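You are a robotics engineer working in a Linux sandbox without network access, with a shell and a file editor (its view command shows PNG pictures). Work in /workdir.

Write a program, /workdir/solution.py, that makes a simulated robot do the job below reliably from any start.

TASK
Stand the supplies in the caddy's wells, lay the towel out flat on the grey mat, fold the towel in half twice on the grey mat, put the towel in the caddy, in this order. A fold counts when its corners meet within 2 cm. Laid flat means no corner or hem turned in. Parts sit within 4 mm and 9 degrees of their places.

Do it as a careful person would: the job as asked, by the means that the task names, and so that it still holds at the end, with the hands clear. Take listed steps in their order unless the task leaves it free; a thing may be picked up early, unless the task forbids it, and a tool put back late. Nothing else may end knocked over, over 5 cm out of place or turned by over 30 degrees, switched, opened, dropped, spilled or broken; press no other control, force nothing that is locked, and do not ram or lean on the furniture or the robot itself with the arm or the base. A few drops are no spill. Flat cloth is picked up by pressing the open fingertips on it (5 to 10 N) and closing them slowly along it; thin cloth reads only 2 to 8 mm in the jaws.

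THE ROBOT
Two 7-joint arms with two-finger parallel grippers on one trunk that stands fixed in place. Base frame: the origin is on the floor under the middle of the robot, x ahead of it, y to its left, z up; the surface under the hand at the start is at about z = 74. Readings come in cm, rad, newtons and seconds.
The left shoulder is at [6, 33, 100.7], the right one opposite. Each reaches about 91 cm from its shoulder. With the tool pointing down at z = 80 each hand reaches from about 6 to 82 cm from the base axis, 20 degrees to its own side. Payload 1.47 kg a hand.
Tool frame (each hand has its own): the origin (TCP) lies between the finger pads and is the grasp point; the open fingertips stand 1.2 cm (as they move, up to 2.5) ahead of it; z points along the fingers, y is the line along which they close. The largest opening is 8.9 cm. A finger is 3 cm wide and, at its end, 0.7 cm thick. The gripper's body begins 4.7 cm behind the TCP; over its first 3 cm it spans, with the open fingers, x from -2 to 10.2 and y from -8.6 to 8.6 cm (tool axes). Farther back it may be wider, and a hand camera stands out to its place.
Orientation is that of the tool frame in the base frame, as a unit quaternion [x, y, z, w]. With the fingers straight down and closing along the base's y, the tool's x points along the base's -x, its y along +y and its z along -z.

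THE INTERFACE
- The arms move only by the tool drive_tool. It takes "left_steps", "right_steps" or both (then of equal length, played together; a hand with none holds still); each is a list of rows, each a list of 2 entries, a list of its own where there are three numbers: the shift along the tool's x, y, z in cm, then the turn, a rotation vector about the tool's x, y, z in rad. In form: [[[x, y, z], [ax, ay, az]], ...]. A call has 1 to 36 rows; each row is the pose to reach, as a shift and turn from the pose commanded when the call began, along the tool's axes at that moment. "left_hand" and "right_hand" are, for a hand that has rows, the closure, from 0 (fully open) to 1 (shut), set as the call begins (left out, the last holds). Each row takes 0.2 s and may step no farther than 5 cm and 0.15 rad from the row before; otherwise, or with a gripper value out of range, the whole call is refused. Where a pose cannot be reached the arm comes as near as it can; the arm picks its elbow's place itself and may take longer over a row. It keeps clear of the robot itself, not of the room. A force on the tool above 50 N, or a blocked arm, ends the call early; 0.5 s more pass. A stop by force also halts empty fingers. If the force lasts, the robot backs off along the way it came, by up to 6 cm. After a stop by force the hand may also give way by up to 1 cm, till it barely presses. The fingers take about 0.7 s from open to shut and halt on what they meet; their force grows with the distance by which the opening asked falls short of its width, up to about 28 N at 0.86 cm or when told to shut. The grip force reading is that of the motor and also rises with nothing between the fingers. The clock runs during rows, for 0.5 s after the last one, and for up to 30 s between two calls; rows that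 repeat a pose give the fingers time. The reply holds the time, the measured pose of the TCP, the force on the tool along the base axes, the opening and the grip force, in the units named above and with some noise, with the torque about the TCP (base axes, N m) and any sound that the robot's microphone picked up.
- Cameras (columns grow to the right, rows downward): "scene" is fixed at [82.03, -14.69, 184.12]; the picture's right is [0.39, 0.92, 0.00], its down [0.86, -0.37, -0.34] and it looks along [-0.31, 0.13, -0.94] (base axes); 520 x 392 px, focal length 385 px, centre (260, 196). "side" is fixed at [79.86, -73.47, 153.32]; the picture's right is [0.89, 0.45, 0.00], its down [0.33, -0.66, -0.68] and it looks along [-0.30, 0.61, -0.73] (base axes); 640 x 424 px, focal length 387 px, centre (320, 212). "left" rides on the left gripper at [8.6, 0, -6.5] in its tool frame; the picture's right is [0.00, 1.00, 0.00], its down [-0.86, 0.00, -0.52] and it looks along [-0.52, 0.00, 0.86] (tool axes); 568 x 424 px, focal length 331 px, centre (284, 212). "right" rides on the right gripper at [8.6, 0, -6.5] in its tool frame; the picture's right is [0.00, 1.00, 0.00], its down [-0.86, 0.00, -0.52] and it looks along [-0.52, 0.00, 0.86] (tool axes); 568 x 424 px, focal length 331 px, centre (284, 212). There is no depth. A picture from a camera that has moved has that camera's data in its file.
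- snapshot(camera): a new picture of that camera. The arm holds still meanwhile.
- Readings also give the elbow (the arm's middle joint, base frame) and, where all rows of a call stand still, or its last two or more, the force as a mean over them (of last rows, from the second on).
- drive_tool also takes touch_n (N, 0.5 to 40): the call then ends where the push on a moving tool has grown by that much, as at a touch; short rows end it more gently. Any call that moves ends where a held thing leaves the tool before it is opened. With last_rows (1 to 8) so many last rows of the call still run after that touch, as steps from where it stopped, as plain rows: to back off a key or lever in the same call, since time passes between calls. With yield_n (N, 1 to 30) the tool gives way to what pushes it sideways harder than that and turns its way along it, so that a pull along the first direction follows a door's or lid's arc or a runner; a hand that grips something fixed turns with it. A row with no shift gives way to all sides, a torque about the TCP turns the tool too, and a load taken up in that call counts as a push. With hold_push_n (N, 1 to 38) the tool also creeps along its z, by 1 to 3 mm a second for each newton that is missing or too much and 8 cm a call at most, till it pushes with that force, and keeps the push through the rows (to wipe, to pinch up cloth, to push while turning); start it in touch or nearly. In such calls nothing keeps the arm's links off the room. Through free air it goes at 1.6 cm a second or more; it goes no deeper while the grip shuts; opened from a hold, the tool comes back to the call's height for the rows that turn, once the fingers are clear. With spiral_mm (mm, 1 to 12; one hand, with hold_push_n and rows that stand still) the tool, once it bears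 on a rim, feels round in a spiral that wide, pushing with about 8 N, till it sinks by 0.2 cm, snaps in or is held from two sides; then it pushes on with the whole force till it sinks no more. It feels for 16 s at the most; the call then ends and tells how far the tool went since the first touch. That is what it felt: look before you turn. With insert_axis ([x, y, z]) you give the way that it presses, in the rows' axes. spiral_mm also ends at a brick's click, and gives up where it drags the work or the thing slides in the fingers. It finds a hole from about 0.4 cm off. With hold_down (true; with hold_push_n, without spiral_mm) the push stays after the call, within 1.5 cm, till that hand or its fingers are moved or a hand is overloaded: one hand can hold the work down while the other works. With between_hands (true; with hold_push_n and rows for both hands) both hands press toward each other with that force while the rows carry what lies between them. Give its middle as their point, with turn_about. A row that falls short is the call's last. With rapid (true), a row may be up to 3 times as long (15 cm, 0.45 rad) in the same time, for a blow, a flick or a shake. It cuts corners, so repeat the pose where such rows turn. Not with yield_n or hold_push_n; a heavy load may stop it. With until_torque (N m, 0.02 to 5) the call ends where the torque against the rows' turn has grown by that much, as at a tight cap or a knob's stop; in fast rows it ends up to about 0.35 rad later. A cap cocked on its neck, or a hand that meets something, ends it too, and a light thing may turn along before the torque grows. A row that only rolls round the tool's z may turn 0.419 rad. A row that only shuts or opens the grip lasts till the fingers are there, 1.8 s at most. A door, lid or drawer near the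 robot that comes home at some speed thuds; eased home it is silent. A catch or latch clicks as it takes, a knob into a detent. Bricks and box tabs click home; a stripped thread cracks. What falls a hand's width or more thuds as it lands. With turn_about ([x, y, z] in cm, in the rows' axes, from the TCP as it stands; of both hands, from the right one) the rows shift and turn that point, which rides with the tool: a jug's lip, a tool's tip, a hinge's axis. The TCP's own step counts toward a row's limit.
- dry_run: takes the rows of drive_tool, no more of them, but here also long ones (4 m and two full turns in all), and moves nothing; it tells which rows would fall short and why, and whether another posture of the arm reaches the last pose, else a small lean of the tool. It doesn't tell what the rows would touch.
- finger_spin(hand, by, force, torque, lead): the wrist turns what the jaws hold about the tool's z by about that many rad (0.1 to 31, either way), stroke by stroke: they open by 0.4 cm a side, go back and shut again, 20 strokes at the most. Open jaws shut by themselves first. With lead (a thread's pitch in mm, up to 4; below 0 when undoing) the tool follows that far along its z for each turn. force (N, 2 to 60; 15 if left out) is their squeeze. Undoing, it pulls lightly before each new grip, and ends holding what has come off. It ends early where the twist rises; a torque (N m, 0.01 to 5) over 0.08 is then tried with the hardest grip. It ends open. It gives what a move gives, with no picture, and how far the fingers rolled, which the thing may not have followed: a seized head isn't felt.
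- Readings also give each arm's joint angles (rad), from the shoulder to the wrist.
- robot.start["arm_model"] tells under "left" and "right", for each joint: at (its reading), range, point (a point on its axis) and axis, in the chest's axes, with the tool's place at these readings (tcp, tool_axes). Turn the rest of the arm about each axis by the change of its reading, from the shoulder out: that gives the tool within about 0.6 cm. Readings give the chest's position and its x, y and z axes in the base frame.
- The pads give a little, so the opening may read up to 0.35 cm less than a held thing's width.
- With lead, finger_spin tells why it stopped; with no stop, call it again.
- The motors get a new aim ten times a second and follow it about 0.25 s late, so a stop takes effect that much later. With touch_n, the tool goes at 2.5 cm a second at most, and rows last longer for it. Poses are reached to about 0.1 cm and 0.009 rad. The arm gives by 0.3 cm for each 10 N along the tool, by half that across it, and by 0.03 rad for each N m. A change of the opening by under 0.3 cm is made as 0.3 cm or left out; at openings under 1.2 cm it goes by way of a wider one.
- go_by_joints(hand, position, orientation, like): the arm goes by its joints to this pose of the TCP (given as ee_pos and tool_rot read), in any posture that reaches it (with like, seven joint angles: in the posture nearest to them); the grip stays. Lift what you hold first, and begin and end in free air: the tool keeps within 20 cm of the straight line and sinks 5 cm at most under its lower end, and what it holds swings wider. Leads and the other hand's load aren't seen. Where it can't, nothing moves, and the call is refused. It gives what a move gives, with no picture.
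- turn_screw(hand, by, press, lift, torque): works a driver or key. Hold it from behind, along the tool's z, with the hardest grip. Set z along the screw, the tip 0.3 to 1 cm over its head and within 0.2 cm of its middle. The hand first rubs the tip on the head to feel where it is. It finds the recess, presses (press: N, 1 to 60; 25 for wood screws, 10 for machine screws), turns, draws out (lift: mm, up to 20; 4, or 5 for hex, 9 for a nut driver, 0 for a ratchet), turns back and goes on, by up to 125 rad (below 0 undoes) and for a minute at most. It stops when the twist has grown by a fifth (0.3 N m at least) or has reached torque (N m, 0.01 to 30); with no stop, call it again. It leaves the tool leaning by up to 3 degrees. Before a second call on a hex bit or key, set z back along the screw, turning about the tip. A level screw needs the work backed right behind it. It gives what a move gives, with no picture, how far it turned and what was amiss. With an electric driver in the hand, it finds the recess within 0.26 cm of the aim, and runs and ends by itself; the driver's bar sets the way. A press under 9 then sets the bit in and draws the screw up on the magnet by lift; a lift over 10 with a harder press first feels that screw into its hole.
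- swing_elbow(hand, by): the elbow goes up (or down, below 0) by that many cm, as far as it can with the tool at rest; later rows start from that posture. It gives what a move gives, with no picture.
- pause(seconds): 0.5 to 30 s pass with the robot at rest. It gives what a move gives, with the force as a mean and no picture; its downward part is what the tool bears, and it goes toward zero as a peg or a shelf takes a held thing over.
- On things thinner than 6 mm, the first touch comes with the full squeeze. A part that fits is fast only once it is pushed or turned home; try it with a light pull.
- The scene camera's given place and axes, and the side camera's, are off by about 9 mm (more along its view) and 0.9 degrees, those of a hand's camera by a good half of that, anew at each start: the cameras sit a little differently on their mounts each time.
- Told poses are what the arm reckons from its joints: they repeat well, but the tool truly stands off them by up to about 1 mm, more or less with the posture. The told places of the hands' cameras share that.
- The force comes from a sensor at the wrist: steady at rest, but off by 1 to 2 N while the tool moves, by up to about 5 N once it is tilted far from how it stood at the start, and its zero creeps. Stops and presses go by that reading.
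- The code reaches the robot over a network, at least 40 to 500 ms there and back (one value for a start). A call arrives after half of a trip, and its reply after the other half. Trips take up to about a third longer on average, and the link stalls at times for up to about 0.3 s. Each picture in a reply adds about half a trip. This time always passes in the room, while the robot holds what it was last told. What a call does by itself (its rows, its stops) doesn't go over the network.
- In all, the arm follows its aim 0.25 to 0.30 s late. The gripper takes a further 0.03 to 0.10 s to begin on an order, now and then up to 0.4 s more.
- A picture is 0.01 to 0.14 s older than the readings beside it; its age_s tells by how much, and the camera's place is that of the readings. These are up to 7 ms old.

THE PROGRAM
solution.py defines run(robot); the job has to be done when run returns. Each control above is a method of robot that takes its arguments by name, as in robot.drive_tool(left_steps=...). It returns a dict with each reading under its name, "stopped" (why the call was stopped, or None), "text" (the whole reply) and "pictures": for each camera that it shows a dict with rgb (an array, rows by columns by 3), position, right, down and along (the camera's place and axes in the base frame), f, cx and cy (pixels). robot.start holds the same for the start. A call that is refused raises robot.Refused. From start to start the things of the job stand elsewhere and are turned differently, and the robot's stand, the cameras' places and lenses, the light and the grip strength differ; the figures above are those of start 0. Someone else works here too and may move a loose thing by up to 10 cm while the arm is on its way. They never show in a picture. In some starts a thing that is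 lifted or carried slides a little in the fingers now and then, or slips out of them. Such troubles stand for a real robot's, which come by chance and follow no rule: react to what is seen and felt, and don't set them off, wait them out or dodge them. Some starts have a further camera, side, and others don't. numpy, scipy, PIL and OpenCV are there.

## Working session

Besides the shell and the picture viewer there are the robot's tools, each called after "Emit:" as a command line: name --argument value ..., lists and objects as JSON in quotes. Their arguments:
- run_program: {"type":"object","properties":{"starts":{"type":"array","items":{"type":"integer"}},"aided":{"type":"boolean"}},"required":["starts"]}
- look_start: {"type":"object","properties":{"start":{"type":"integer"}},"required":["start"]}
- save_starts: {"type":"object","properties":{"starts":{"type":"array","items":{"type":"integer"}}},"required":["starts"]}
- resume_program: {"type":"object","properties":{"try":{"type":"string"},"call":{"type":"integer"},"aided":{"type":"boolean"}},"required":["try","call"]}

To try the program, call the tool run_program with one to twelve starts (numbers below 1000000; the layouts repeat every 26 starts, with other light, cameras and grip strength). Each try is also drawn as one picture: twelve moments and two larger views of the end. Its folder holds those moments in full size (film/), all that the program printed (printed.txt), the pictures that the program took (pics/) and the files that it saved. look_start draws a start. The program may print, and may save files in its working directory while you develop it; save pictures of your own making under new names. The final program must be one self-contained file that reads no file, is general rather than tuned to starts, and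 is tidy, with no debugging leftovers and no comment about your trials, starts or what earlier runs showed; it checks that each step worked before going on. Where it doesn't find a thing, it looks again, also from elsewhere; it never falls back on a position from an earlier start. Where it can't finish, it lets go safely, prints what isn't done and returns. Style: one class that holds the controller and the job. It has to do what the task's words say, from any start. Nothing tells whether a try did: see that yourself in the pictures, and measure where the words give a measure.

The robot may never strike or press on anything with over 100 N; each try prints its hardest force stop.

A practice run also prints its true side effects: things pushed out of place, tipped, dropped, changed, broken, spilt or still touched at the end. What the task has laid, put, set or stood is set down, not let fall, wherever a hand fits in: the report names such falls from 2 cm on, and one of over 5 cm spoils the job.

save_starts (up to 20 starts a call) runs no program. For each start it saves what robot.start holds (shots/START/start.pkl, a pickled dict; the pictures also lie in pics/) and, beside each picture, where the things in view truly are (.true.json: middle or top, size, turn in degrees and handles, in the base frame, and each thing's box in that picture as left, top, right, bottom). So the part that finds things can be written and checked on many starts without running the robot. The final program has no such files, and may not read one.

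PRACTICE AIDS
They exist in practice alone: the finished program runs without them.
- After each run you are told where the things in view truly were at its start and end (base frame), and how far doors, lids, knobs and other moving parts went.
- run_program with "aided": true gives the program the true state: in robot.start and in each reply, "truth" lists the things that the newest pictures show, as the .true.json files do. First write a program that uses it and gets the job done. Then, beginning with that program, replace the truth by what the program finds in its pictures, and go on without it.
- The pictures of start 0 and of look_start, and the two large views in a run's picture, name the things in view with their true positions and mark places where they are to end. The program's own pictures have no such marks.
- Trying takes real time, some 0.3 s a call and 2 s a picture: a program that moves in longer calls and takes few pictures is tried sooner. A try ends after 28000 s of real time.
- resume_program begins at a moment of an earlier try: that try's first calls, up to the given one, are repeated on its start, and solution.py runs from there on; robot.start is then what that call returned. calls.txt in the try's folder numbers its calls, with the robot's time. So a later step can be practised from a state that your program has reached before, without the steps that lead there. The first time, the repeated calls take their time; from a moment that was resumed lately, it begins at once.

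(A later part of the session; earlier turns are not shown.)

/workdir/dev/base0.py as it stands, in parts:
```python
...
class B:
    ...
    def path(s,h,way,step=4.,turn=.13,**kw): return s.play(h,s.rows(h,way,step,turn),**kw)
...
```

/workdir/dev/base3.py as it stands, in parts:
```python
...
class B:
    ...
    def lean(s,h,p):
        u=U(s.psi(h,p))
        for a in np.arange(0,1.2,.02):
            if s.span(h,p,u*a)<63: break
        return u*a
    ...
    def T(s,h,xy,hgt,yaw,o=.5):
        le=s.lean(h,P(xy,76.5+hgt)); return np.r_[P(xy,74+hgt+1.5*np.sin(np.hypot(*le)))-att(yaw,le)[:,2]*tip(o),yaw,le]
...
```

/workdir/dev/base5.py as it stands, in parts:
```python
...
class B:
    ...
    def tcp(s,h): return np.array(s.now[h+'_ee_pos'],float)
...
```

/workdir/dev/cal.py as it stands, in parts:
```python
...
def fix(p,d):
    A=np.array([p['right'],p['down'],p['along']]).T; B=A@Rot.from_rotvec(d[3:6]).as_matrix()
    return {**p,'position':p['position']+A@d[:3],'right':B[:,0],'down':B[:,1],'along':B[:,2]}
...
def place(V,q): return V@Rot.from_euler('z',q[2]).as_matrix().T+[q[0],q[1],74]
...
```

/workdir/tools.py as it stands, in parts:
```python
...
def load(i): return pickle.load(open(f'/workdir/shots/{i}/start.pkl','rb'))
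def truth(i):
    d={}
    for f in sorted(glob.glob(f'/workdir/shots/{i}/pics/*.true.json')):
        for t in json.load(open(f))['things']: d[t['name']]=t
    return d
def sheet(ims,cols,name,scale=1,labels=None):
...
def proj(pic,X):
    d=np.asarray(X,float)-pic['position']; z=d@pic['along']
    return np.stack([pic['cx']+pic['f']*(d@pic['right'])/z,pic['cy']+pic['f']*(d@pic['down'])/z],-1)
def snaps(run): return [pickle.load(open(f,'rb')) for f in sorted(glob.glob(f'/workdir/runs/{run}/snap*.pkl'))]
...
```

View /workdir/v/a.png

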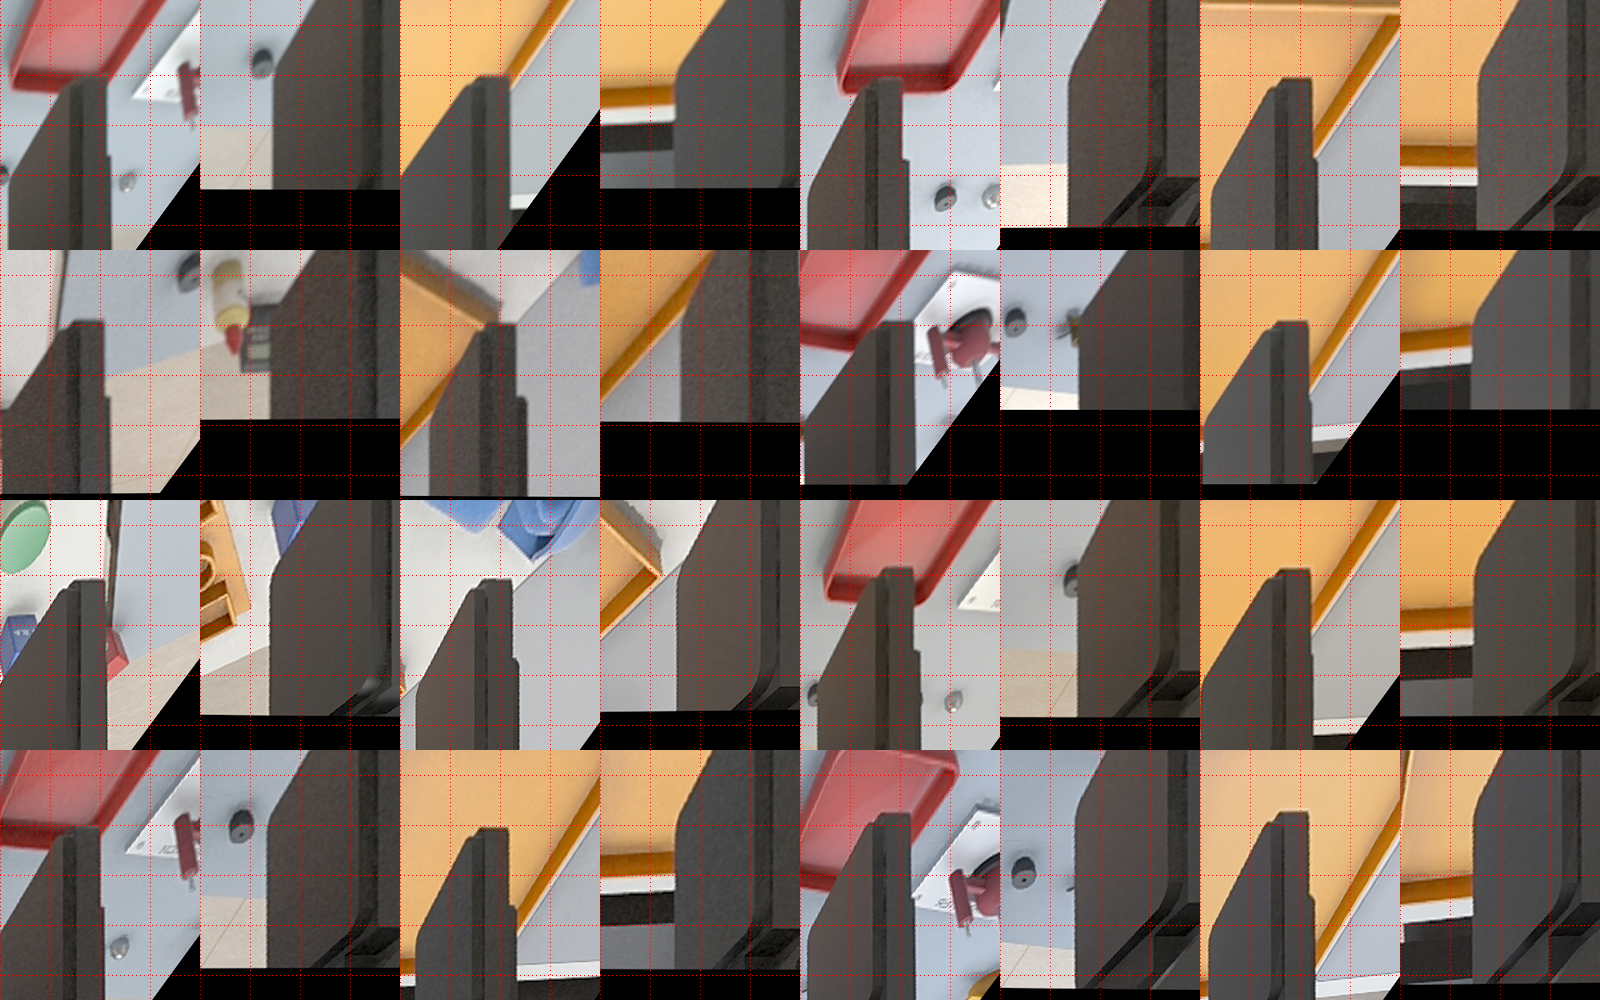

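```bash
cd /workdir; cat > dev/ftip2.py <<'E'
import sys; sys.path.insert(0,'/workdir/dev')
from cal import *
X=pickle.load(open('/tmp/cal013_chroma1.pkl','rb'))
for i in (0,5,11):
  s=load(i)
  for h in ('left','right'):
    p=s['pictures'][h]; R=Rot.from_quat(s[h+'_tool_rot']).as_matrix(); print(R.T@(p['position']-s[h+'_ee_pos']),(R.T@p['along']).round(4).tolist(),R.T@p['down'],p['f'],s[h+'_opening'])
print({(load(i)['pictures']['left']['f'],load(i)['pictures']['left']['rgb'].shape) for i in range(26)})
al=np.array([-.5165,0,.8563]); N=dict(position=np.array([8.6,0,-6.5]),along=al,right=np.array([0,1.,0]),down=np.cross(al,[0,1,0]),f=330.6,cx=284,cy=212)
ims=[]
for st in X:
    S=snaps(f'013_start{st}'); P=[p['pic']['rgb'] for p in S if p['tag']=='cal'][-3:]+[p['pic']['rgb'] for p in S if p['tag']=='over']
    V=np.median([cv2.GaussianBlur(p.max(2).astype(np.float32),(0,0),.7) for p in P],0); pic=fix(N,X[st]); out=[]
    for sg in (-1,1):
        Y,Z=np.meshgrid(np.arange(3,7,.01),np.arange(2.5,-2.5,-.01)); o=[]
        for x in (1.5,-1.5):
            m=proj(pic,np.stack([np.full_like(Y,x),sg*Y,Z],-1)).astype(np.float32); im=cv2.remap(V,m[...,0],m[...,1],cv2.INTER_CUBIC); ims.append(im[::2,::2].clip(0,255))
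            def e(prof,a,b):
                g=np.abs(np.gradient(cv2.GaussianBlur(prof[None].astype(np.float32),(0,0),2)[0]))[a:b]**3; return a+(g*np.arange(len(g))).sum()/g.sum()
            if x>0: o+=[2.5-.01*e(im[:,180:200].mean(1),100,200),3+.01*e(im[180:220].mean(0),190,250)]
            else: o+=[3+.01*e(im[220:280].mean(0),100,180)]
        out+=o
    print(st,np.array(out))
E
python3 dev/ftip2.py
```

```text
[ 8.69 -0.02 -6.5 ] [-0.5177, 0.0021, 0.8556] [-0.856  0.001 -0.518] 330.6 8.89
[ 8.54  0.14 -6.48] [-0.5172, 0.0019, 0.8558] [-0.856  0.001 -0.517] 330.6 8.89
[ 8.55  -0.013 -6.49 ] [-0.516, -0.0016, 0.8566] [-0.857 -0.002 -0.516] 330.6 8.88
[ 8.773 -0.033 -6.462] [-0.5168, -0.0009, 0.8561] [-0.856 -0.002 -0.517] 330.6 8.88
[ 8.56  -0.046 -6.49 ] [-0.517, 0.0011, 0.8559] [-0.856  0.    -0.517] 330.6 8.88
[ 8.737 -0.055 -6.498] [-0.5158, 0.0009, 0.8567] [-0.857  0.001 -0.516] 330.6 8.88
{(330.6, (424, 568, 3))}
0 [1.035 5.202 4.493 1.022 5.193 4.448]
2 [1.1   5.17  4.449 1.057 5.229 4.484]
6 [1.003 5.134 4.443 0.977 5.163 4.456]
14 [1.071 5.214 4.487 1.066 5.201 4.462]
17 [0.953 5.136 4.414 0.969 5.183 4.456]
19 [1.001 5.149 4.421 1.141 5.176 4.454]
22 [1.01  5.125 4.422 0.98  5.145 4.436]
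23 [1.074 5.201 4.473 1.185 5.172 4.44 ]
25 [0.995 5.222 4.516 1.12  5.118 4.385]
```

```bash
cd /workdir; python3 - <<'E'
import sys; sys.path.insert(0,'/workdir/dev')
from cal import *
for st in (0,23):
    S=snaps(f'013_start{st}')
    for p in S[4:20]:
        R=Rot.from_quat(p['read']['left_tool_rot']).as_matrix(); t=np.array(p['read']['left_ee_pos'])
        print(st,p['tag'],R.T@(p['pic']['position']-t),(R.T@p['pic']['along']).round(4).tolist(),p['pic'].get('age_s'),t,p['pic']['position'])
print(p['pic'].keys())
E
ls runs/013_start0/pics | head -5; cat runs/013_start0/pics/$(ls runs/013_start0/pics | grep json | sed -n 9p) | head -c 700
```

```text
0 cal [ 8.705  0.062 -6.473] [-0.5178, 0.0009, 0.8555] 0.052 [37.12 11.51 99.51] [ 30.55   5.83 106.01]
0 cal [ 8.535  0.02  -6.453] [-0.5172, 0.0007, 0.8558] 0.042 [ 44.12  11.22 105.17] [ 51.54   7.06 111.66]
0 cal [ 8.594 -0.051 -6.481] [-0.5157, -0.0006, 0.8568] 0.033 [39.91 15.73 95.7 ] [ 41.52  24.18 102.17]
0 over [ 8.555  0.048 -6.513] [-0.5168, -0.001, 0.8562] 0.034 [ 41.67  34.03 109.85] [ 50.21  34.2  116.38]
0 over [ 8.562  0.03  -6.497] [-0.5161, -0.0002, 0.8566] 0.025 [ 67.25  28.75 110.42] [ 74.77  28.2  118.08]
0 hover [ 8.591 -0.01  -6.503] [-0.5168, -0.0004, 0.8561] 0.042 [64.14 32.17 90.34] [72.19 35.09 96.88]
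0 near [ 8.541 -0.008 -6.487] [-0.5169, 0.0004, 0.856] 0.051 [64.12 32.18 82.29] [72.16 35.1  88.76]
0 held [ 8.56   0.021 -6.641] [-0.5136, 0.0012, 0.858] 0.044 [64.03 32.22 88.72] [72.1  35.19 95.31]
0 above [ 8.674  0.058 -6.512] [-0.5191, -0.0, 0.8548] 0.034 [39.46 24.18 88.98] [39.35 15.46 95.43]
0 rim [ 8.644  0.083 -6.492] [-0.5186, -0.0015, 0.855] 0.037 [39.51 24.08 82.15] [39.4  15.39 88.58]
0 placed [ 8.653  0.099 -6.457] [-0.5179, 0.0015, 0.8555] 0.037 [39.52 24.14 91.14] [39.43 15.46 97.56]
0 hover [ 8.575  0.087 -6.455] [-0.5178, 0.0009, 0.8555] 0.031 [39.44 38.01 90.43] [45.41 31.88 96.91]
0 near [ 8.589  0.076 -6.502] [-0.5171, 0.0004, 0.8559] 0.053 [39.35 38.01 84.06] [45.39 31.87 90.53]
0 held [ 8.587  0.059 -6.478] [-0.5172, 0.0008, 0.856] 0.043 [39.41 37.93 89.65] [45.43 31.83 96.15]
0 above [ 8.679  0.114 -6.468] [-0.5176, 0.0015, 0.8556] 0.034 [49.66 24.11 89.97] [49.58 15.44 96.45]
0 rim [ 8.637  0.106 -6.421] [-0.5192, 0.001, 0.8546] 0.027 [49.44 24.11 83.05] [49.31 15.51 89.52]
23 cal [ 8.58  -0.057 -6.508] [-0.5157, 0.0014, 0.8567] 0.029 [41.86  6.68 99.65] [ 35.22   1.26 106.17]
23 cal [ 8.705  0.015 -6.487] [-0.5179, -0.0011, 0.8554] 0.032 [ 49.13   5.95 105.1 ] [ 56.52   1.34 111.58]
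23 cal [ 8.655  0.048 -6.506] [-0.5163, -0.0012, 0.8564] 0.049 [44.93 10.67 95.67] [ 46.98  19.06 102.2 ]
23 over [ 8.728 -0.004 -6.5  ] [-0.5191, -0.0008, 0.8546] 0.031 [ 46.63  27.96 109.79] [ 55.28  26.91 116.31]
23 over [ 8.647  0.014 -6.293] [-0.5204, -0.0011, 0.8539] 0.033 [ 70.44  23.73 110.6 ] [ 77.61  22.64 118.46]
23 hover [ 8.622 -0.105 -6.486] [-0.5196, 0.0016, 0.8544] 0.024 [64.81 36.18 90.45] [66.96 27.84 96.95]
23 near [ 8.658 -0.041 -6.434] [-0.519, 0.0014, 0.8547] 0.048 [64.83 36.19 82.31] [66.97 27.79 88.73]
23 held [ 8.663 -0.146 -6.514] [-0.5188, 0.0008, 0.8549] 0.026 [64.71 36.28 88.7 ] [66.99 27.91 95.2 ]
23 above [ 8.66  -0.056 -6.48 ] [-0.5184, 0.001, 0.8551] 0.051 [44.47 19.03 89.13] [44.52 10.37 95.61]
23 rim [ 8.662 -0.033 -6.475] [-0.5178, -0.0011, 0.8555] 0.049 [44.58 19.08 82.18] [44.68 10.4  88.63]
23 placed [ 8.662 -0.094 -6.517] [-0.5171, 0.0006, 0.8559] 0.028 [44.34 19.16 90.86] [44.4  10.47 97.34]
23 hover [ 8.674 -0.042 -6.5  ] [-0.5176, -0.0018, 0.8556] 0.051 [49.44 31.03 90.48] [55.79 25.1  96.96]
23 near [ 8.688  0.005 -6.413] [-0.5193, -0.0001, 0.8546] 0.028 [49.44 31.02 84.12] [55.66 24.94 90.52]
23 held [ 8.712 -0.025 -6.529] [-0.5174, -0.0013, 0.8557] 0.03 [49.31 31.01 89.53] [55.58 24.93 96.03]
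23 above [ 8.69  -0.083 -6.51 ] [-0.5169, 0.0006, 0.856] 0.022 [54.58 19.09 90.04] [54.62 10.4  96.55]
23 rim [ 8.649 -0.004 -6.458] [-0.5177, 0.0034, 0.8556] 0.046 [54.54 19.09 83.02] [54.48 10.45 89.49]
dict_keys(['position', 'right', 'down', 'along', 'f', 'cx', 'cy', 'age_s', 'rgb'])
000_left.json
000_left.png
000_right.json
000_right.png
000_scene.json
{"position": [30.55, 5.83, 106.01], "right": [-0.6594, 0.7518, 0.0027], "down": [0.6453, 0.5641, 0.5152], "along": [0.3857, 0.3415, -0.8571], "f": 330.6, "cx": 284.0, "cy": 212.0, "age_s": 0.052}
```

```bash
cd /workdir; python3 - <<'E'
import sys; sys.path.insert(0,'/workdir/dev')
from cal import *
seen={}
for i in range(26):
    t=truth(i); m=np.array(t['grey mat']['top'][:2]); c=m+[-9.5,38]
    for n,v in t.items():
        if n not in seen and 'centre' in v: seen[n]=1; print(i,n,(np.array(v['centre'])-[*c,74]).round(1),v.get('size'),v.get('yaw'))
ims=[]
for st,nm in ((0,'scene'),(17,'scene'),(25,'scene'),(6,'scene')):
    p=snaps(f'013_start{st}')[0]; pic=p['pic']; c=np.array(p['truth']['caddy']['top'][:2])+[0,3.4]
    Y,X=np.meshgrid(np.arange(70,-90,-.2),np.arange(60,-40,-.2)); m=proj(pic,np.stack([X+c[0],Y+c[1],np.full_like(X,74)],-1)).astype(np.float32)
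    im=cv2.remap(pic['rgb'],m[...,0],m[...,1],cv2.INTER_CUBIC); im[::50,::5]=(255,0,0); im[::5,::50]=(255,0,0); ims.append(im)
sheet(ims,2,'v/a.png')
E
```

```text
0 receiver battery [24.5 11.3  2.8] [3.0, 3.0, 5.6] 75.0
0 shaft oiler [-11.1  21.6   4.1] [2.6, 2.6, 8.2] 17.0
0 spares case [24.6 18.4  2.3] [5.0, 2.2, 4.6] 20.0
0 grease pot [-1.1 17.9  2.3] [3.9, 3.9, 4.7] -125.0
0 cell tester [-0.1 24.2  3.2] [4.0, 1.3, 6.4] 135.0
0 towel [32.7 -4.9  2.3] None None
0 pond caddy [0.  0.  1.5] [27.5, 25.0, 3.0] -90.0
0 knurled nut [-6.  37.2  0.9] [2.2, 2.2, 1.9] -90.0
0 scrap tray [11.  37.2  1.5] [11.0, 10.0, 3.0] -90.0
0 chipped propeller [-6.  44.2  1.3] [3.7, 3.7, 2.6] -90.0
4 propeller nozzle [-3.  70.2  1.8] [10.8, 5.8, 3.7] -90.0
4 spinner nut [-6.  57.2  1.2] [2.0, 2.0, 2.4] -90.0
4 leaflet [35.9 54.2 13.3] [42.0, 19.3, 26.5] -90.0
6 teal t-shirt [  8.1 -72.    2.6] None None
```

View /workdir/v/a.png

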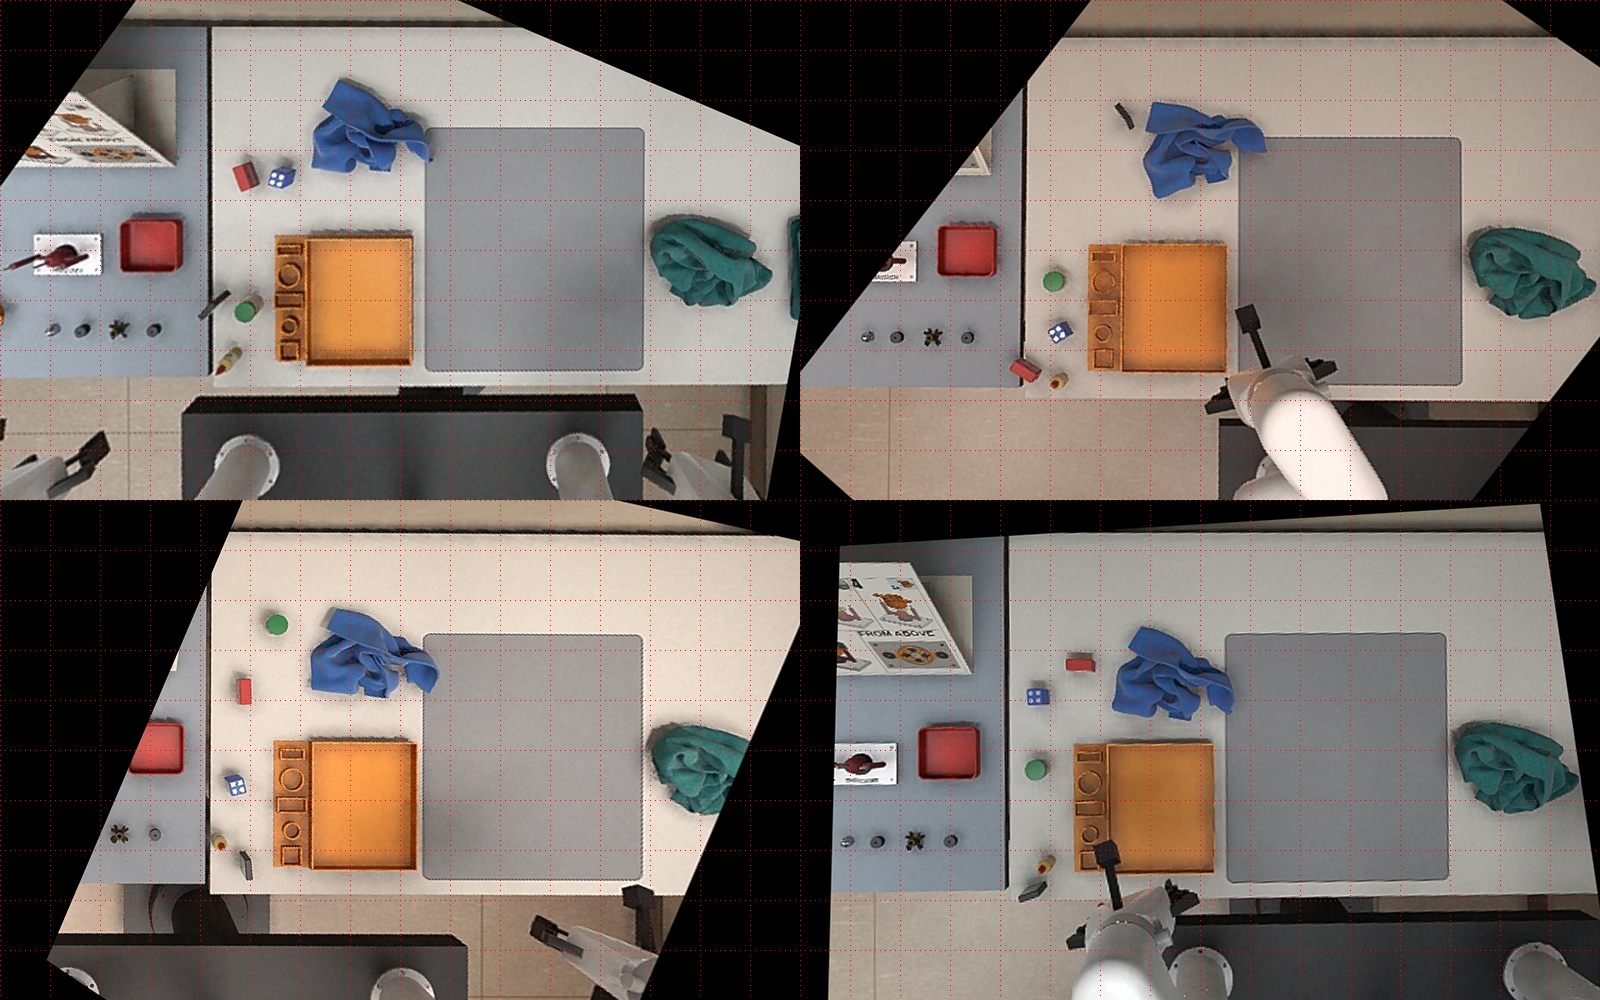

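```bash
mkdir -p /workdir/src; cd /workdir; cat > src/a_head.py <<'E'
"""Stands the supplies in the caddy's wells, then spreads, folds and stows the towel.

Lengths are in cm, and heights count from the table top. A hand's pose is the vector
[x, y, z, yaw, lean x, lean y] of its shut fingertips; a thing's pose is the place of its
middle and its rotation matrix.
"""
from types import SimpleNamespace as Record

import cv2
import numpy as np
from scipy.spatial.transform import Rotation

TABLE = np.array([0, 0, 74.0])
TIP = 2.45          # the shut fingertips stand this far ahead of the TCP
WIDE = 8.9          # largest opening
HANDS = ("left", "right")
SHOULDER = {"left": np.array([6, 33, 26.7]), "right": np.array([6, -33, 26.7])}
DOWN = np.diag([-1.0, 1.0, -1.0])
UP = np.array([0, 0, 1.0, 0, 0, 0])


def norm(v):
    return np.linalg.norm(v, axis=-1)


def unit(v):
    return v / norm(v)[..., None]


def heading(a):
    return np.stack([np.cos(a), np.sin(a)], -1)


def angle(v):
    return np.arctan2(v[1], v[0])


def across(v):
    return np.array([-v[1], v[0]])


def wrap(a, period=2 * np.pi):
    return (a + period / 2) % period - period / 2


def ramp(x, low, high):
    return np.clip((x - low) / (high - low), 0, 1)


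def turn(vector):
    return Rotation.from_rotvec(vector).as_matrix()


def spin(yaw):
    return turn(np.multiply.outer(yaw, [0, 0, 1.0]))


def attitude(yaw, lean=(0, 0)):
    """The tool's axes for a yaw and a lean, which points where the fingers point."""
    return turn([lean[1], -lean[0], 0]) @ spin(yaw) @ DOWN


def spot(xy, z, yaw, lean=(0, 0)):
    return np.r_[xy[:2], z, yaw, lean]


def box(xs, ys, zs):
    return np.array([[x, y, z] for x in xs for y in ys for z in zs], float)


def barrel(*rings):
    around = heading(np.arange(20) * np.pi / 10)
    return np.array([[*(r * u), z] for r, z in rings for u in around])


def shape(middle, parts, **more):
    """A thing as convex parts (colour, weight, points), about a middle at that height.

    A part with a negative weight lacks the colour; such marks tell the top from the foot.
    """
    parts = [(colour, weight, points - [0, 0, middle]) for colour, weight, points in parts]
    hull = np.vstack([points for _, _, points in parts])
    return Record(parts=parts, hull=hull, middle=middle, radius=norm(hull).max(), **more)


# Hue from and to (degrees), and the saturations between which a pixel begins to count.
COLOURS = {
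    "red": (-30, 15, 0.2, 0.4), "orange": (17, 41, 0.27, 0.47), "yellow": (39, 66, 0.2, 0.36),
    "green": (115, 160, 0.16, 0.28), "blue": (205, 260, 0.24, 0.4),
}

# In the order of placing: the flat ones need room beside their wells, the oiler is tallest.
# well: its place along the caddy; sides: equal ways to stand in it; grip: the fingertips' height.
SUPPLIES = {
    "spares case": shape(2.3, [
        ("red", 1, box((-2.47, 2.47), (-1.08, 1.08), (0.03, 4.57))),
        *[("red", -0.1, box((-0.35, 0.35), (y,), (3.1, 4.0))) for y in (-1.1, 1.1)],
    ], size=(5.0, 2.2, 4.6), well=0, sides=2, grip=2.2),
    "cell tester": shape(3.2, [
        ("dark", 1, box((-1.97, 1.97), (-0.63, 0.63), (0.03, 6.37))),
        *[("dark", -0.1, box((-1.45, 1.45), (y,), (4.25, 5.6))) for y in (-0.65, 0.65)],
    ], size=(4.0, 1.3, 6.4), well=10, sides=2, grip=3.0),
    "receiver battery": shape(2.8, [
        ("blue", 1, box((-1.47, 1.47), (-1.47, 1.47), (0.03, 5.5))),
        *[("blue", -0.1, barrel((0.42, 5.6)) + [x, x, 0]) for x in (-0.72, 0.72)],
    ], size=(3.0, 3.0, 5.6), well=-10, sides=4, grip=2.7),
    "grease pot": shape(2.35, [
        ("green", 1, barrel((1.95, 3.7), (1.95, 4.65))),
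        ("green", -0.4, barrel((1.85, 0), (1.85, 3.65))),
    ], size=(3.9, 3.9, 4.7), well=5, sides=12, grip=2.6),
    "shaft oiler": shape(2.8, [
        ("yellow", 0.4, barrel((1.3, 3.9), (1.3, 4.9), (0.7, 5.6))),
        ("yellow", 0.3, barrel((1.3, 0), (1.3, 1.3))),
        ("red", 0.5, barrel((0.7, 5.6), (0.7, 6.4), (0.2, 8.2))),
    ], size=(2.6, 2.6, 8.2), well=-5, sides=12, grip=2.7),
}
CADDY = shape(0, [("orange", 0.7, box((-12.5, 12.5), (-13.75, 6.85), (0, 3))),
                  ("orange", 0.7, box((-12.5, 12.5), (6.85, 13.75), (0, 0.4)))])
CADDY_FLOOR = 0.4
WELLS_Y, BIN_Y = 10.3, -3.45    # the row of wells and the middle of the bin, across the caddy
MAT = shape(0, [("grey", 1, box((-24.5, 24.5), (-22, 22), (0,)))])
FINGERS = shape(0, [("dark", 0.7, np.array(
    [[1.5, 4.75, -1.04], [-1.5, 4.75, -1.04], [-1.5, 5.17, -1.04], [-1.5, 5.17, 0.5],
     [1.5, 4.45, -0.85], [1.5, 4.45, 1.0], [-1.5, 4.45, -0.85]]) * [1, side, 1]) for side in (-1, 1)])

# The ways in which a fit may vary a pose: rows of a shift and a turn.
ON_TABLE = np.eye(6)[[0, 1, 5]]
ANY_WAY = np.eye(6)
COMPASS = heading(np.arange(40) * np.pi / 20 + 0.01).T


class Job:
    def __init__(self, robot):
        self.robot = robot
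        self.now = dict(robot.start)
        self.random = np.random.default_rng(0)
        self.mounts = {}
        self.caddy = self.mat = None
        self.places = {}

E
cat > src/c_see.py <<'E'
    # ---------------------------------------------------------------- seeing

    def develop(self, shot, position, axes):
        """A picture, balanced on its bright neutral pixels, with its camera's pose."""
        rgb = cv2.GaussianBlur(shot["rgb"].astype(np.float32) / 255, (0, 0), 0.8)
        some = rgb[::4, ::4].reshape(-1, 3)
        some = some[np.ptp(some, axis=1) <= np.maximum(0.25 * some.max(1), 0.02)]
        white = np.median(some[some.sum(1) >= np.percentile(some.sum(1), 60)], 0)
        lens = np.array([[shot["f"], 0, shot["cx"]], [0, shot["f"], shot["cy"]], [0, 0, 1]])
        return Record(rgb=rgb / white, position=position, lens=lens @ axes.T, likeness={},
                      hidden=np.zeros(rgb.shape[:2], bool))

    def picture(self, camera):
        shot = self.robot.snapshot(camera=camera)["pictures"][camera]
        if camera not in HANDS:
            axes = np.column_stack([shot["right"], shot["down"], shot["along"]])
            return self.develop(shot, shot["position"] - TABLE, axes)
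        return self.hand_picture(camera, shot, self.tcp(camera), self.axes(camera))

    def hand_picture(self, hand, shot, tcp, axes):
        offset, camera = self.mounts[hand]
        pic = self.develop(shot, tcp + axes @ offset, axes @ camera)
        tips = self.pixels(pic, tcp + box((-1.5, 1.5), (-4.3, 4.3), (1.2,)) @ axes.T - pic.position)
        top, left, right = int(tips[2:, 1].min()), int(tips[0, 0]), int(tips[1, 0])
        pic.hidden[top:, :left] = pic.hidden[top:, right:] = True
        return pic

    @staticmethod
    def pixels(pic, rays):
        uvw = rays @ pic.lens.T
        return (uvw[..., :2] / np.maximum(uvw[..., 2:], 1e-3)).astype(np.float32)

    @staticmethod
    def ground(pic, uv, z):
        """Where the rays of these pixels meet the height z."""
        rays = np.c_[uv, np.ones(len(uv))] @ np.linalg.inv(pic.lens).T
        return (pic.position + rays * ((pic.position[2] - z) / np.maximum(-rays[:, 2], 1e-3))[:, None])[:, :2]

    @staticmethod
    def likeness(pic, colour):
        """How much each pixel has that colour, from 0 to 1; not a number behind the fingers."""
        if colour not in pic.likeness:
            hue, saturation, value = cv2.split(cv2.cvtColor(pic.rgb.astype(np.float32), cv2.COLOR_RGB2HSV))
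            if colour == "dark":
                like = ramp(value, 0.62, 0.38) * ramp(saturation * value, 0.2, 0.12)
            elif colour == "grey":
                like = ramp(pic.rgb[..., 0], 1.05, 0.6) * ramp(saturation, 0.3, 0.2)
            else:
                first, last, pale, full = COLOURS[colour]
                off = abs(wrap(hue - (first + last) / 2, 360)) - (last - first) / 2
                like = ramp(off, 3, -3) * ramp(saturation, pale, full)
            pic.likeness[colour] = np.where(pic.hidden, np.nan, like).astype(np.float32)
        return pic.likeness[colour]

    def match(self, thing, pics, places, turns, margin):
        """Scores poses by the step in colour across the outlines that they would have."""
        steps = (np.arange(3 + int(thing.radius)) + 0.5)[:, None] / (3 + int(thing.radius))
        score = seen = 0
        for pic in pics:
            for colour, weight, points in thing.parts:
                rays = places[:, None] + points @ turns.swapaxes(1, 2) - pic.position
                depth = np.maximum(-rays[..., 2:], 0.1)
                plan = rays[..., :2] / depth
                ring = np.take_along_axis(plan, (plan @ COMPASS).argmax(1)[..., None], 1)
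                sides = np.roll(ring, -1, 1) - ring
                length = norm(sides)
                pose, k = np.nonzero(length)
                out = sides[pose, k, ::-1] * [1, -1] / length[pose, k, None]
                out *= np.maximum(margin / depth.mean(1), 0.004)[pose]
                on = ring[pose, k, None] + sides[pose, k, None] * steps
                inner, outer = (self.sample(pic, colour, on + s * out[:, None]) for s in (-1, 1))
                share = length[pose, k] / length.sum(1)[pose]
                step = inner - outer
                score += weight * np.bincount(pose, share * np.nan_to_num(step).mean(1), len(places))
                if points is thing.parts[0][2]:
                    seen += np.bincount(pose, share * np.isfinite(step).mean(1), len(places))
        return score / np.maximum(seen, 0.4 + 0.3 * len(pics))

    def sample(self, pic, colour, plan):
        uv = self.pixels(pic, np.insert(plan, 2, -1, -1))
        flat = np.resize(uv, (uv.size // 2000 + 1, 1000, 2))
        values = cv2.remap(self.likeness(pic, colour), flat, None, cv2.INTER_LINEAR, borderValue=np.nan)
        return values.ravel()[:uv.size // 2].reshape(uv.shape[:-1])

    def fit(self, thing, pics, places, turns, spread, free=ON_TABLE):
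        """The best pose near the given ones, by random trials that narrow step by step."""
        places, turns = np.reshape(places, (-1, 3)), np.reshape(turns, (-1, 3, 3))
        best = np.argsort(-self.match(thing, pics, places, turns, spread))[:64]
        places, turns = places[best], turns[best]
        for size in np.geomspace(spread, 0.02, 4 + 3 * len(free)):
            count = len(places)
            change = self.random.normal(0, size, (count, max(12, 50 * len(free) // count), len(free))) @ free
            change[:, 0] = 0
            tries = change.shape[1]
            change = change.reshape(-1, 6)
            places = places.repeat(tries, 0) + change[:, :3]
            turns = turn(change[:, 3:] / thing.radius) @ turns.repeat(tries, 0)
            score = self.match(thing, pics, places, turns, max(size, 0.12)).reshape(count, tries)
            best = (np.arange(count) * tries + score.argmax(1))[np.argsort(-score.max(1))[:(count + 1) // 2]]
            places, turns = places[best], turns[best]
        score = self.match(thing, pics, places[:1], turns[:1], 0.25)[0]
        return Record(place=places[0], turn=turns[0], score=score)

    def patches(self, pics, colour, z, near, radius, count):
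        """Random places within a circle at which the pictures show that colour."""
        found = np.vstack([self.ground(pic, np.argwhere(self.likeness(pic, colour) > 0.5)[:, ::-1], z) for pic in pics])
        found = np.vstack([found[norm(found - near[:2]) < radius], near[:2]])
        return found[self.random.integers(len(found), size=count)]

    def set_mount(self, hand, shots):
        """Corrects the place of a hand's camera by where its open fingertips show."""
        shot, axes = self.robot.start["pictures"][hand], self.robot.start[hand + "_tool_rot"]
        axes = Rotation.from_quat(axes).as_matrix().T
        offset = axes @ (shot["position"] - np.array(self.robot.start[hand + "_ee_pos"]))
        camera = axes @ np.column_stack([shot["right"], shot["down"], shot["along"]])
        pics = [self.develop(shot, DOWN @ offset, DOWN @ camera) for shot in shots]
        free = np.vstack([np.eye(6)[:3], np.r_[0, 0, 0, 0.2 * unit(DOWN @ offset)]])
        found = self.fit(FINGERS, pics, self.random.normal(0, 0.5, (500, 3)), [np.eye(3)] * 500, 0.4, free)
        back = DOWN @ found.turn.T
        self.mounts[hand] = back @ (DOWN @ offset - found.place), back @ DOWN @ camera
        return found.score

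E
cat > dev/t1.py <<'E'
import sys,time; sys.path.insert(0,'/workdir')
from tools import *
np.set_printoptions(precision=2,suppress=True,linewidth=200)
exec(open('/workdir/src/a_head.py').read()+open('/workdir/src/c_see.py').read())
def job(run,st):
    S=snaps(f'{run}_start{st}'); J=Job(Record(start=load(st%26)))
    S=[p for p in S if p['tag']!='scene' and norm(p['pic']['position']-p['read']['left_ee_pos'])<12]
    sc=J.set_mount('left',[p['pic'] for p in S if p['tag'] in('cal','over')][-3:])
    for p in S: p['P']=J.hand_picture('left',p['pic'],np.array(p['read']['left_ee_pos'])-TABLE,Rotation.from_quat(p['read']['left_tool_rot']).as_matrix())
    return J,S,sc
if __name__=='__main__':
  E={}
  for st in (0,2,6,13,14,17,19,22,23,25):
    t0=time.time(); J,S,sc=job('013',st); print(st,'mount',J.mounts['left'][0],sc.round(2),round(time.time()-t0,1))
    names=list(SUPPLIES)
    for p in S:
        T=p['truth']; tcp=np.array(p['read']['left_ee_pos'])
        if p['tag']=='near':
            n=min(names,key=lambda n:norm(np.array(T[n]['centre'][:2])-tcp[:2])); th=SUPPLIES[n]; c=np.array(T[n]['centre'][:2]); y=np.radians(T[n]['yaw'])
            t0=time.time(); f=J.fit(th,[p['P']],np.r_[c+[.4,-.3],th.middle],spin(y+.08),.5); R=Rotation.from_quat(p['read']['left_tool_rot']).as_matrix()
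            E.setdefault(n,[]).append([*(R.T@np.r_[f.place[:2]-c,0])[:2],np.degrees(wrap(angle(f.turn[:,0])-y)),f.score,time.time()-t0])
        if p['tag'] in('above','rim') and 'pond caddy' in T:
            q=np.array(T['caddy']['top'][:2])+[0,3.4]; y=np.radians(T['caddy']['yaw']-90)
            t0=time.time(); f=J.fit(CADDY,[p['P']],np.r_[q+[.4,-.3],0],spin(y+.01),.5); w=np.r_[tcp[:2]-q,0]; R=Rotation.from_quat(p['read']['left_tool_rot']).as_matrix()
            E.setdefault(p['tag'],[]).append([*(R.T@(f.place+f.turn@w-np.r_[q,0]-spin(y)@w))[:2],np.degrees(wrap(angle(f.turn[:,0])-y)),f.score,time.time()-t0])
  for k,v in E.items():
    v=np.array(v); print(k,len(v),'median',np.median(v,0),'mad',1.48*np.median(abs(v-np.median(v,0)),0),'min',v.min(0),'max',v.max(0))
E
python3 dev/t1.py
```

```text
0 mount [ 7.93 -0.39 -5.96] 0.59 0.4
2 mount [ 8.99 -0.22 -7.25] 0.73 0.5
6 mount [ 9.76  0.37 -6.51] 0.82 0.4
13 mount [ 8.39  0.33 -6.87] 0.64 0.5
14 mount [ 7.9   0.4  -4.82] 0.7 0.4
17 mount [ 8.41  0.42 -6.63] 0.86 0.4
19 mount [ 8.52 -0.41 -6.92] 0.62 0.5
22 mount [ 8.84  0.35 -7.05] 0.61 0.4
23 mount [ 8.57  0.06 -7.49] 0.71 0.4
25 mount [ 8.52 -0.28 -4.67] 0.75 0.4
spares case 10 median [ 0.01 -0.   -0.19  1.    0.04] mad [0.07 0.05 0.77 0.   0.  ] min [-0.08 -0.1  -3.02  0.5   0.04] max [0.69 0.43 0.9  1.   0.04]
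above 49 median [ 0.08 -0.02  0.04  0.44  0.05] mad [0.14 0.08 0.4  0.05 0.  ] min [-0.29 -1.82 -5.22  0.25  0.05] max [1.48 1.47 0.6  0.78 0.06]
rim 49 median [ 0.04  0.   -0.1   0.28  0.05] mad [0.14 0.1  0.62 0.11 0.  ] min [-1.26 -1.85 -5.97  0.15  0.05] max [1.81 1.03 1.18 0.58 0.06]
cell tester 10 median [ 0.07  0.   -0.45  0.85  0.04] mad [0.1  0.03 1.03 0.04 0.  ] min [-0.07 -0.05 -3.44  0.63  0.03] max [1.42 0.47 3.69 0.97 0.04]
receiver battery 10 median [-0.03 -0.01 -0.68  1.12  0.08] mad [0.07 0.07 0.79 0.02 0.  ] min [-0.14 -0.08 -8.35  0.38  0.08] max [0.53 0.58 0.38 1.17 0.09]
grease pot 9 median [-0.08  0.02 12.86  0.91  0.08] mad [ 0.05  0.07 13.08  0.01  0.  ] min [-0.21 -0.07 -0.1   0.33  0.07] max [ 0.63  0.59 25.35  0.92  0.08]
shaft oiler 10 median [-0.13 -0.01  3.59  0.89  0.14] mad [0.07 0.06 4.23 0.02 0.  ] min [ -0.21  -0.13 -10.96   0.52   0.14] max [ 0.46  0.65 11.59  0.91  0.18]
```

```bash
cd /workdir; cat > dev/t2.py <<'E'
import sys; sys.path.insert(0,'/workdir/dev')
from t1 import *
def draw(J,pic,thing,place,R,im=None,col=(255,0,255)):
    im=(pic.rgb*200).clip(0,255).astype(np.uint8).copy() if im is None else im
    for c,w,pts in thing.parts:
        uv=J.pixels(pic,place+pts@R.T-pic.position).clip(-3000,3000); cv2.polylines(im,[cv2.convexHull((uv*16).astype(np.int32))],True,col,1,cv2.LINE_AA,4)
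    return im
if __name__=='__main__':
  ims=[]
  X=pickle.load(open('/tmp/cal013_chroma1.pkl','rb'))
  for st in (0,14,19,25):
    J,S,sc=job('013',st); print(st,J.mounts['left'][0],np.array([8.6,0,-6.5])+np.array([[0,1,0],[-.856,0,-.517],[-.517,0,.856]]).T@X[st][:3])
    for p in [p for p in S if p['tag'] in('cal','over')][-3:-1]:
        R=Rotation.from_quat(p['read']['left_tool_rot']).as_matrix(); t=np.array(p['read']['left_ee_pos'])-TABLE
        ims.append(draw(J,p['P'],FINGERS,t,R@DOWN)[230:])
    P=p['P']; P.hidden[:]=False; P.likeness={}; ims.append(J.likeness(P,'dark')[230:]*255)
  sheet(ims,3,'v/a.png')
E
python3 dev/t2.py
```

```text
0 [ 7.93 -0.39 -5.96] [ 7.95 -0.42 -5.8 ]
14 [ 7.9   0.4  -4.82] [ 7.92  0.17 -5.39]
19 [ 8.52 -0.41 -6.92] [ 8.48 -0.43 -6.82]
25 [ 8.52 -0.28 -4.67] [ 8.61 -0.49 -6.43]
```

View /workdir/v/a.png

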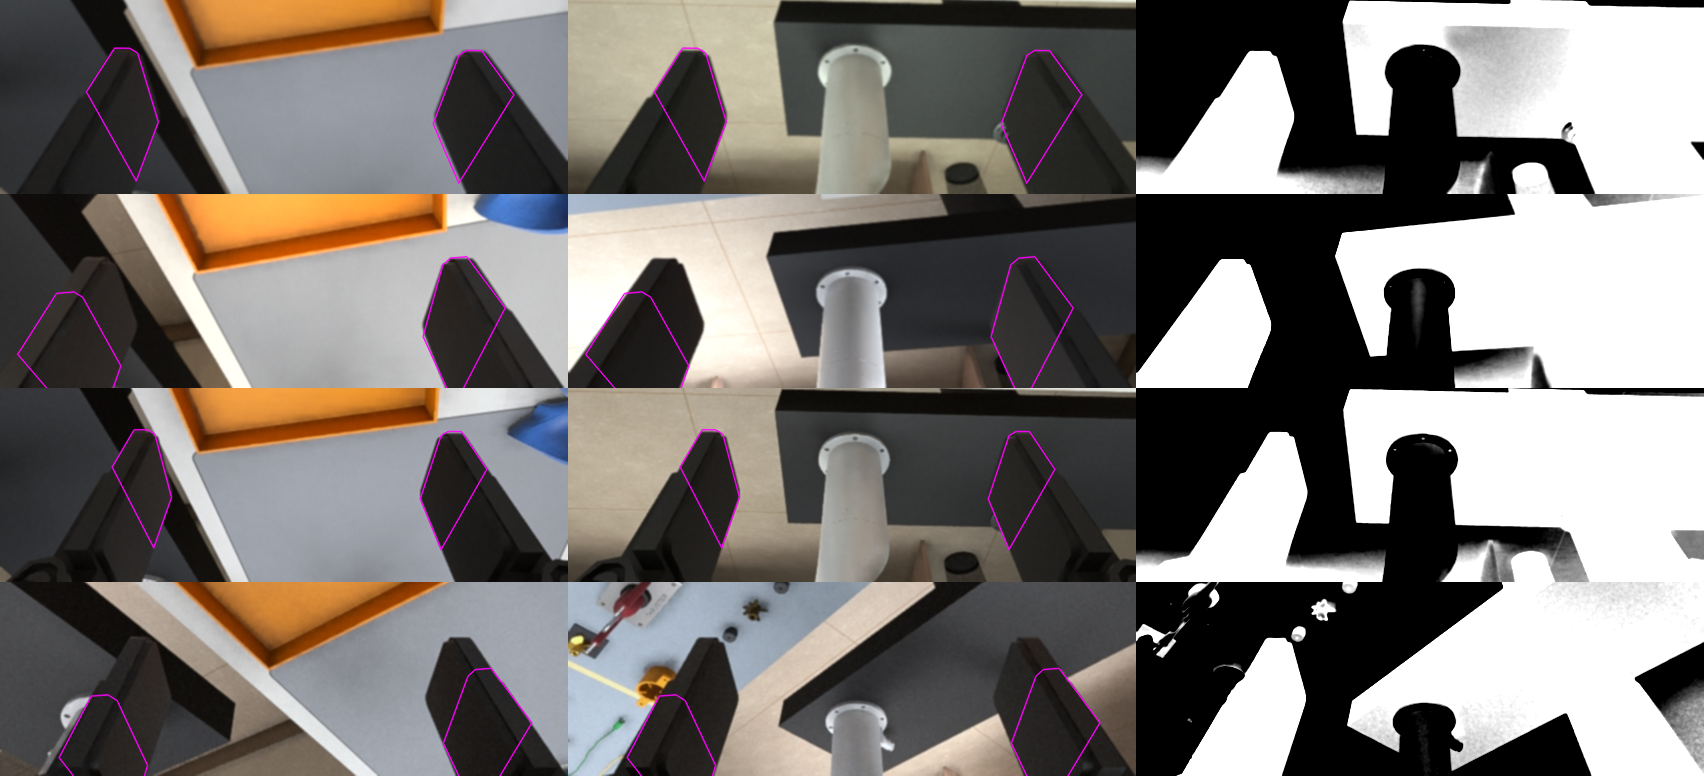

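```bash
cd /workdir; python3 - <<'E'
s=open('src/c_see.py').read()
s=s.replace("score = seen = 0","score = 0")
s=s.replace("""                step = inner - outer
                score += weight * np.bincount(pose, share * np.nan_to_num(step).mean(1), len(places))
                if points is thing.parts[0][2]:
                    seen += np.bincount(pose, share * np.isfinite(step).mean(1), len(places))
        return score / np.maximum(seen, 0.4 + 0.3 * len(pics))
""","""                score += weight * np.bincount(pose, share * np.nan_to_num(inner - outer).mean(1), len(places))
        return score / len(pics)
""")
s=s.replace("ramp(value, 0.62, 0.38)","ramp(value, 0.72, 0.25)")
s=s.replace("np.geomspace(spread, 0.02, 4 + 3 * len(free))","np.geomspace(spread, 0.015, 6 * len(free))").replace("max(12, 50 * len(free) // count)","max(16, 80 * len(free) // count)")
open('src/c_see.py','w').write(s)
E
python3 dev/t1.py; python3 - <<'E'
import sys; sys.path.insert(0,'/workdir/dev')
from t1 import *
X=pickle.load(open('/tmp/cal013_chroma1.pkl','rb')); A=np.array([[0,1,0],[-.856,0,-.517],[-.517,0,.856]]).T; D=[]
for st in X:
    J,S,sc=job('013',st); o,c=J.mounts['left']; s0=load(st); R0=Rotation.from_quat(s0['left_tool_rot']).as_matrix()
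    o2=np.array([8.6,0,-6.5])+A@X[st][:3]; c2=A@turn(X[st][3:6])
    # where the caddy-calibrated camera puts the tip that the finger-calibrated one puts at (0,0,1)
    d=o2+c2@c.T@(np.array([0,0,1.])-o)-[0,0,1]; D.append(d); print(st,d,np.degrees(Rotation.from_matrix(c2@c.T).as_rotvec()))
print(np.mean(D,0),np.std(D,0))
E
```

```text
0 mount [ 7.93 -0.4  -5.96] 0.61 0.6
2 mount [ 9.02 -0.21 -7.26] 0.73 0.7
6 mount [ 9.78  0.4  -6.55] 0.77 0.6
13 mount [ 8.39  0.33 -6.87] 0.64 0.6
14 mount [ 8.01  0.16 -5.5 ] 0.56 0.6
17 mount [ 8.4   0.43 -6.61] 0.85 0.6
19 mount [ 8.53 -0.41 -6.92] 0.62 0.6
22 mount [ 8.85  0.35 -7.05] 0.64 0.6
23 mount [ 8.58  0.05 -7.49] 0.73 0.6
25 mount [ 8.6  -0.46 -6.51] 0.65 0.6
spares case 10 median [-0.01 -0.01  0.22  1.    0.08] mad [0.04 0.04 0.62 0.   0.  ] min [-0.08 -0.1  -0.53  1.    0.07] max [0.08 0.03 0.87 1.   0.08]
above 49 median [ 0.05 -0.02  0.15  0.31  0.11] mad [0.11 0.07 0.21 0.03 0.  ] min [-0.29 -0.24 -0.33  0.23  0.1 ] max [0.23 0.16 0.99 0.55 0.13]
rim 49 median [0.01 0.   0.14 0.2  0.11] mad [0.09 0.07 0.44 0.08 0.  ] min [-0.81 -0.37 -0.67  0.11  0.1 ] max [1.08 0.13 0.78 0.4  0.13]
cell tester 10 median [ 0.06 -0.01 -0.23  0.8   0.07] mad [0.07 0.03 0.77 0.1  0.  ] min [-0.05 -0.06 -1.44  0.68  0.07] max [0.81 0.07 2.57 0.9  0.08]
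receiver battery 10 median [-0.07 -0.01 -0.26  1.12  0.18] mad [0.08 0.06 0.34 0.01 0.  ] min [-0.13 -0.07 -1.25  1.12  0.17] max [0.01 0.07 0.36 1.17 0.18]
grease pot 9 median [-0.1   0.01  2.81  0.91  0.16] mad [ 0.03  0.05 20.18  0.01  0.01] min [ -0.22  -0.06 -12.6    0.21   0.16] max [ 0.05  0.07 25.95  0.92  0.2 ]
shaft oiler 10 median [-0.14 -0.02 -2.14  0.89  0.31] mad [0.05 0.04 9.19 0.01 0.01] min [ -0.24  -0.12 -13.24   0.86   0.29] max [-0.08  0.05 10.14  0.91  0.37]
0 [-0.05 -0.03  0.08] [-0.16 -0.57  0.21]
2 [0.   0.01 0.05] [-0.09 -0.14  0.14]
6 [-0.09  0.05  0.06] [0.35 0.17 0.78]
14 [-0.07 -0.01  0.14] [0.12 0.22 0.05]
17 [-0.05  0.03  0.04] [-0.12 -0.2  -0.04]
19 [-0.07  0.01  0.09] [-0.07 -0.09 -0.11]
22 [-0.08  0.    0.07] [-0.14 -0.37 -0.  ]
23 [-0.   -0.01  0.12] [ 0.13 -0.08  0.01]
25 [-0.03 -0.07  0.04] [ 0.02 -0.22  0.25]
[-0.05 -0.    0.08] [0.03 0.03 0.03]
```

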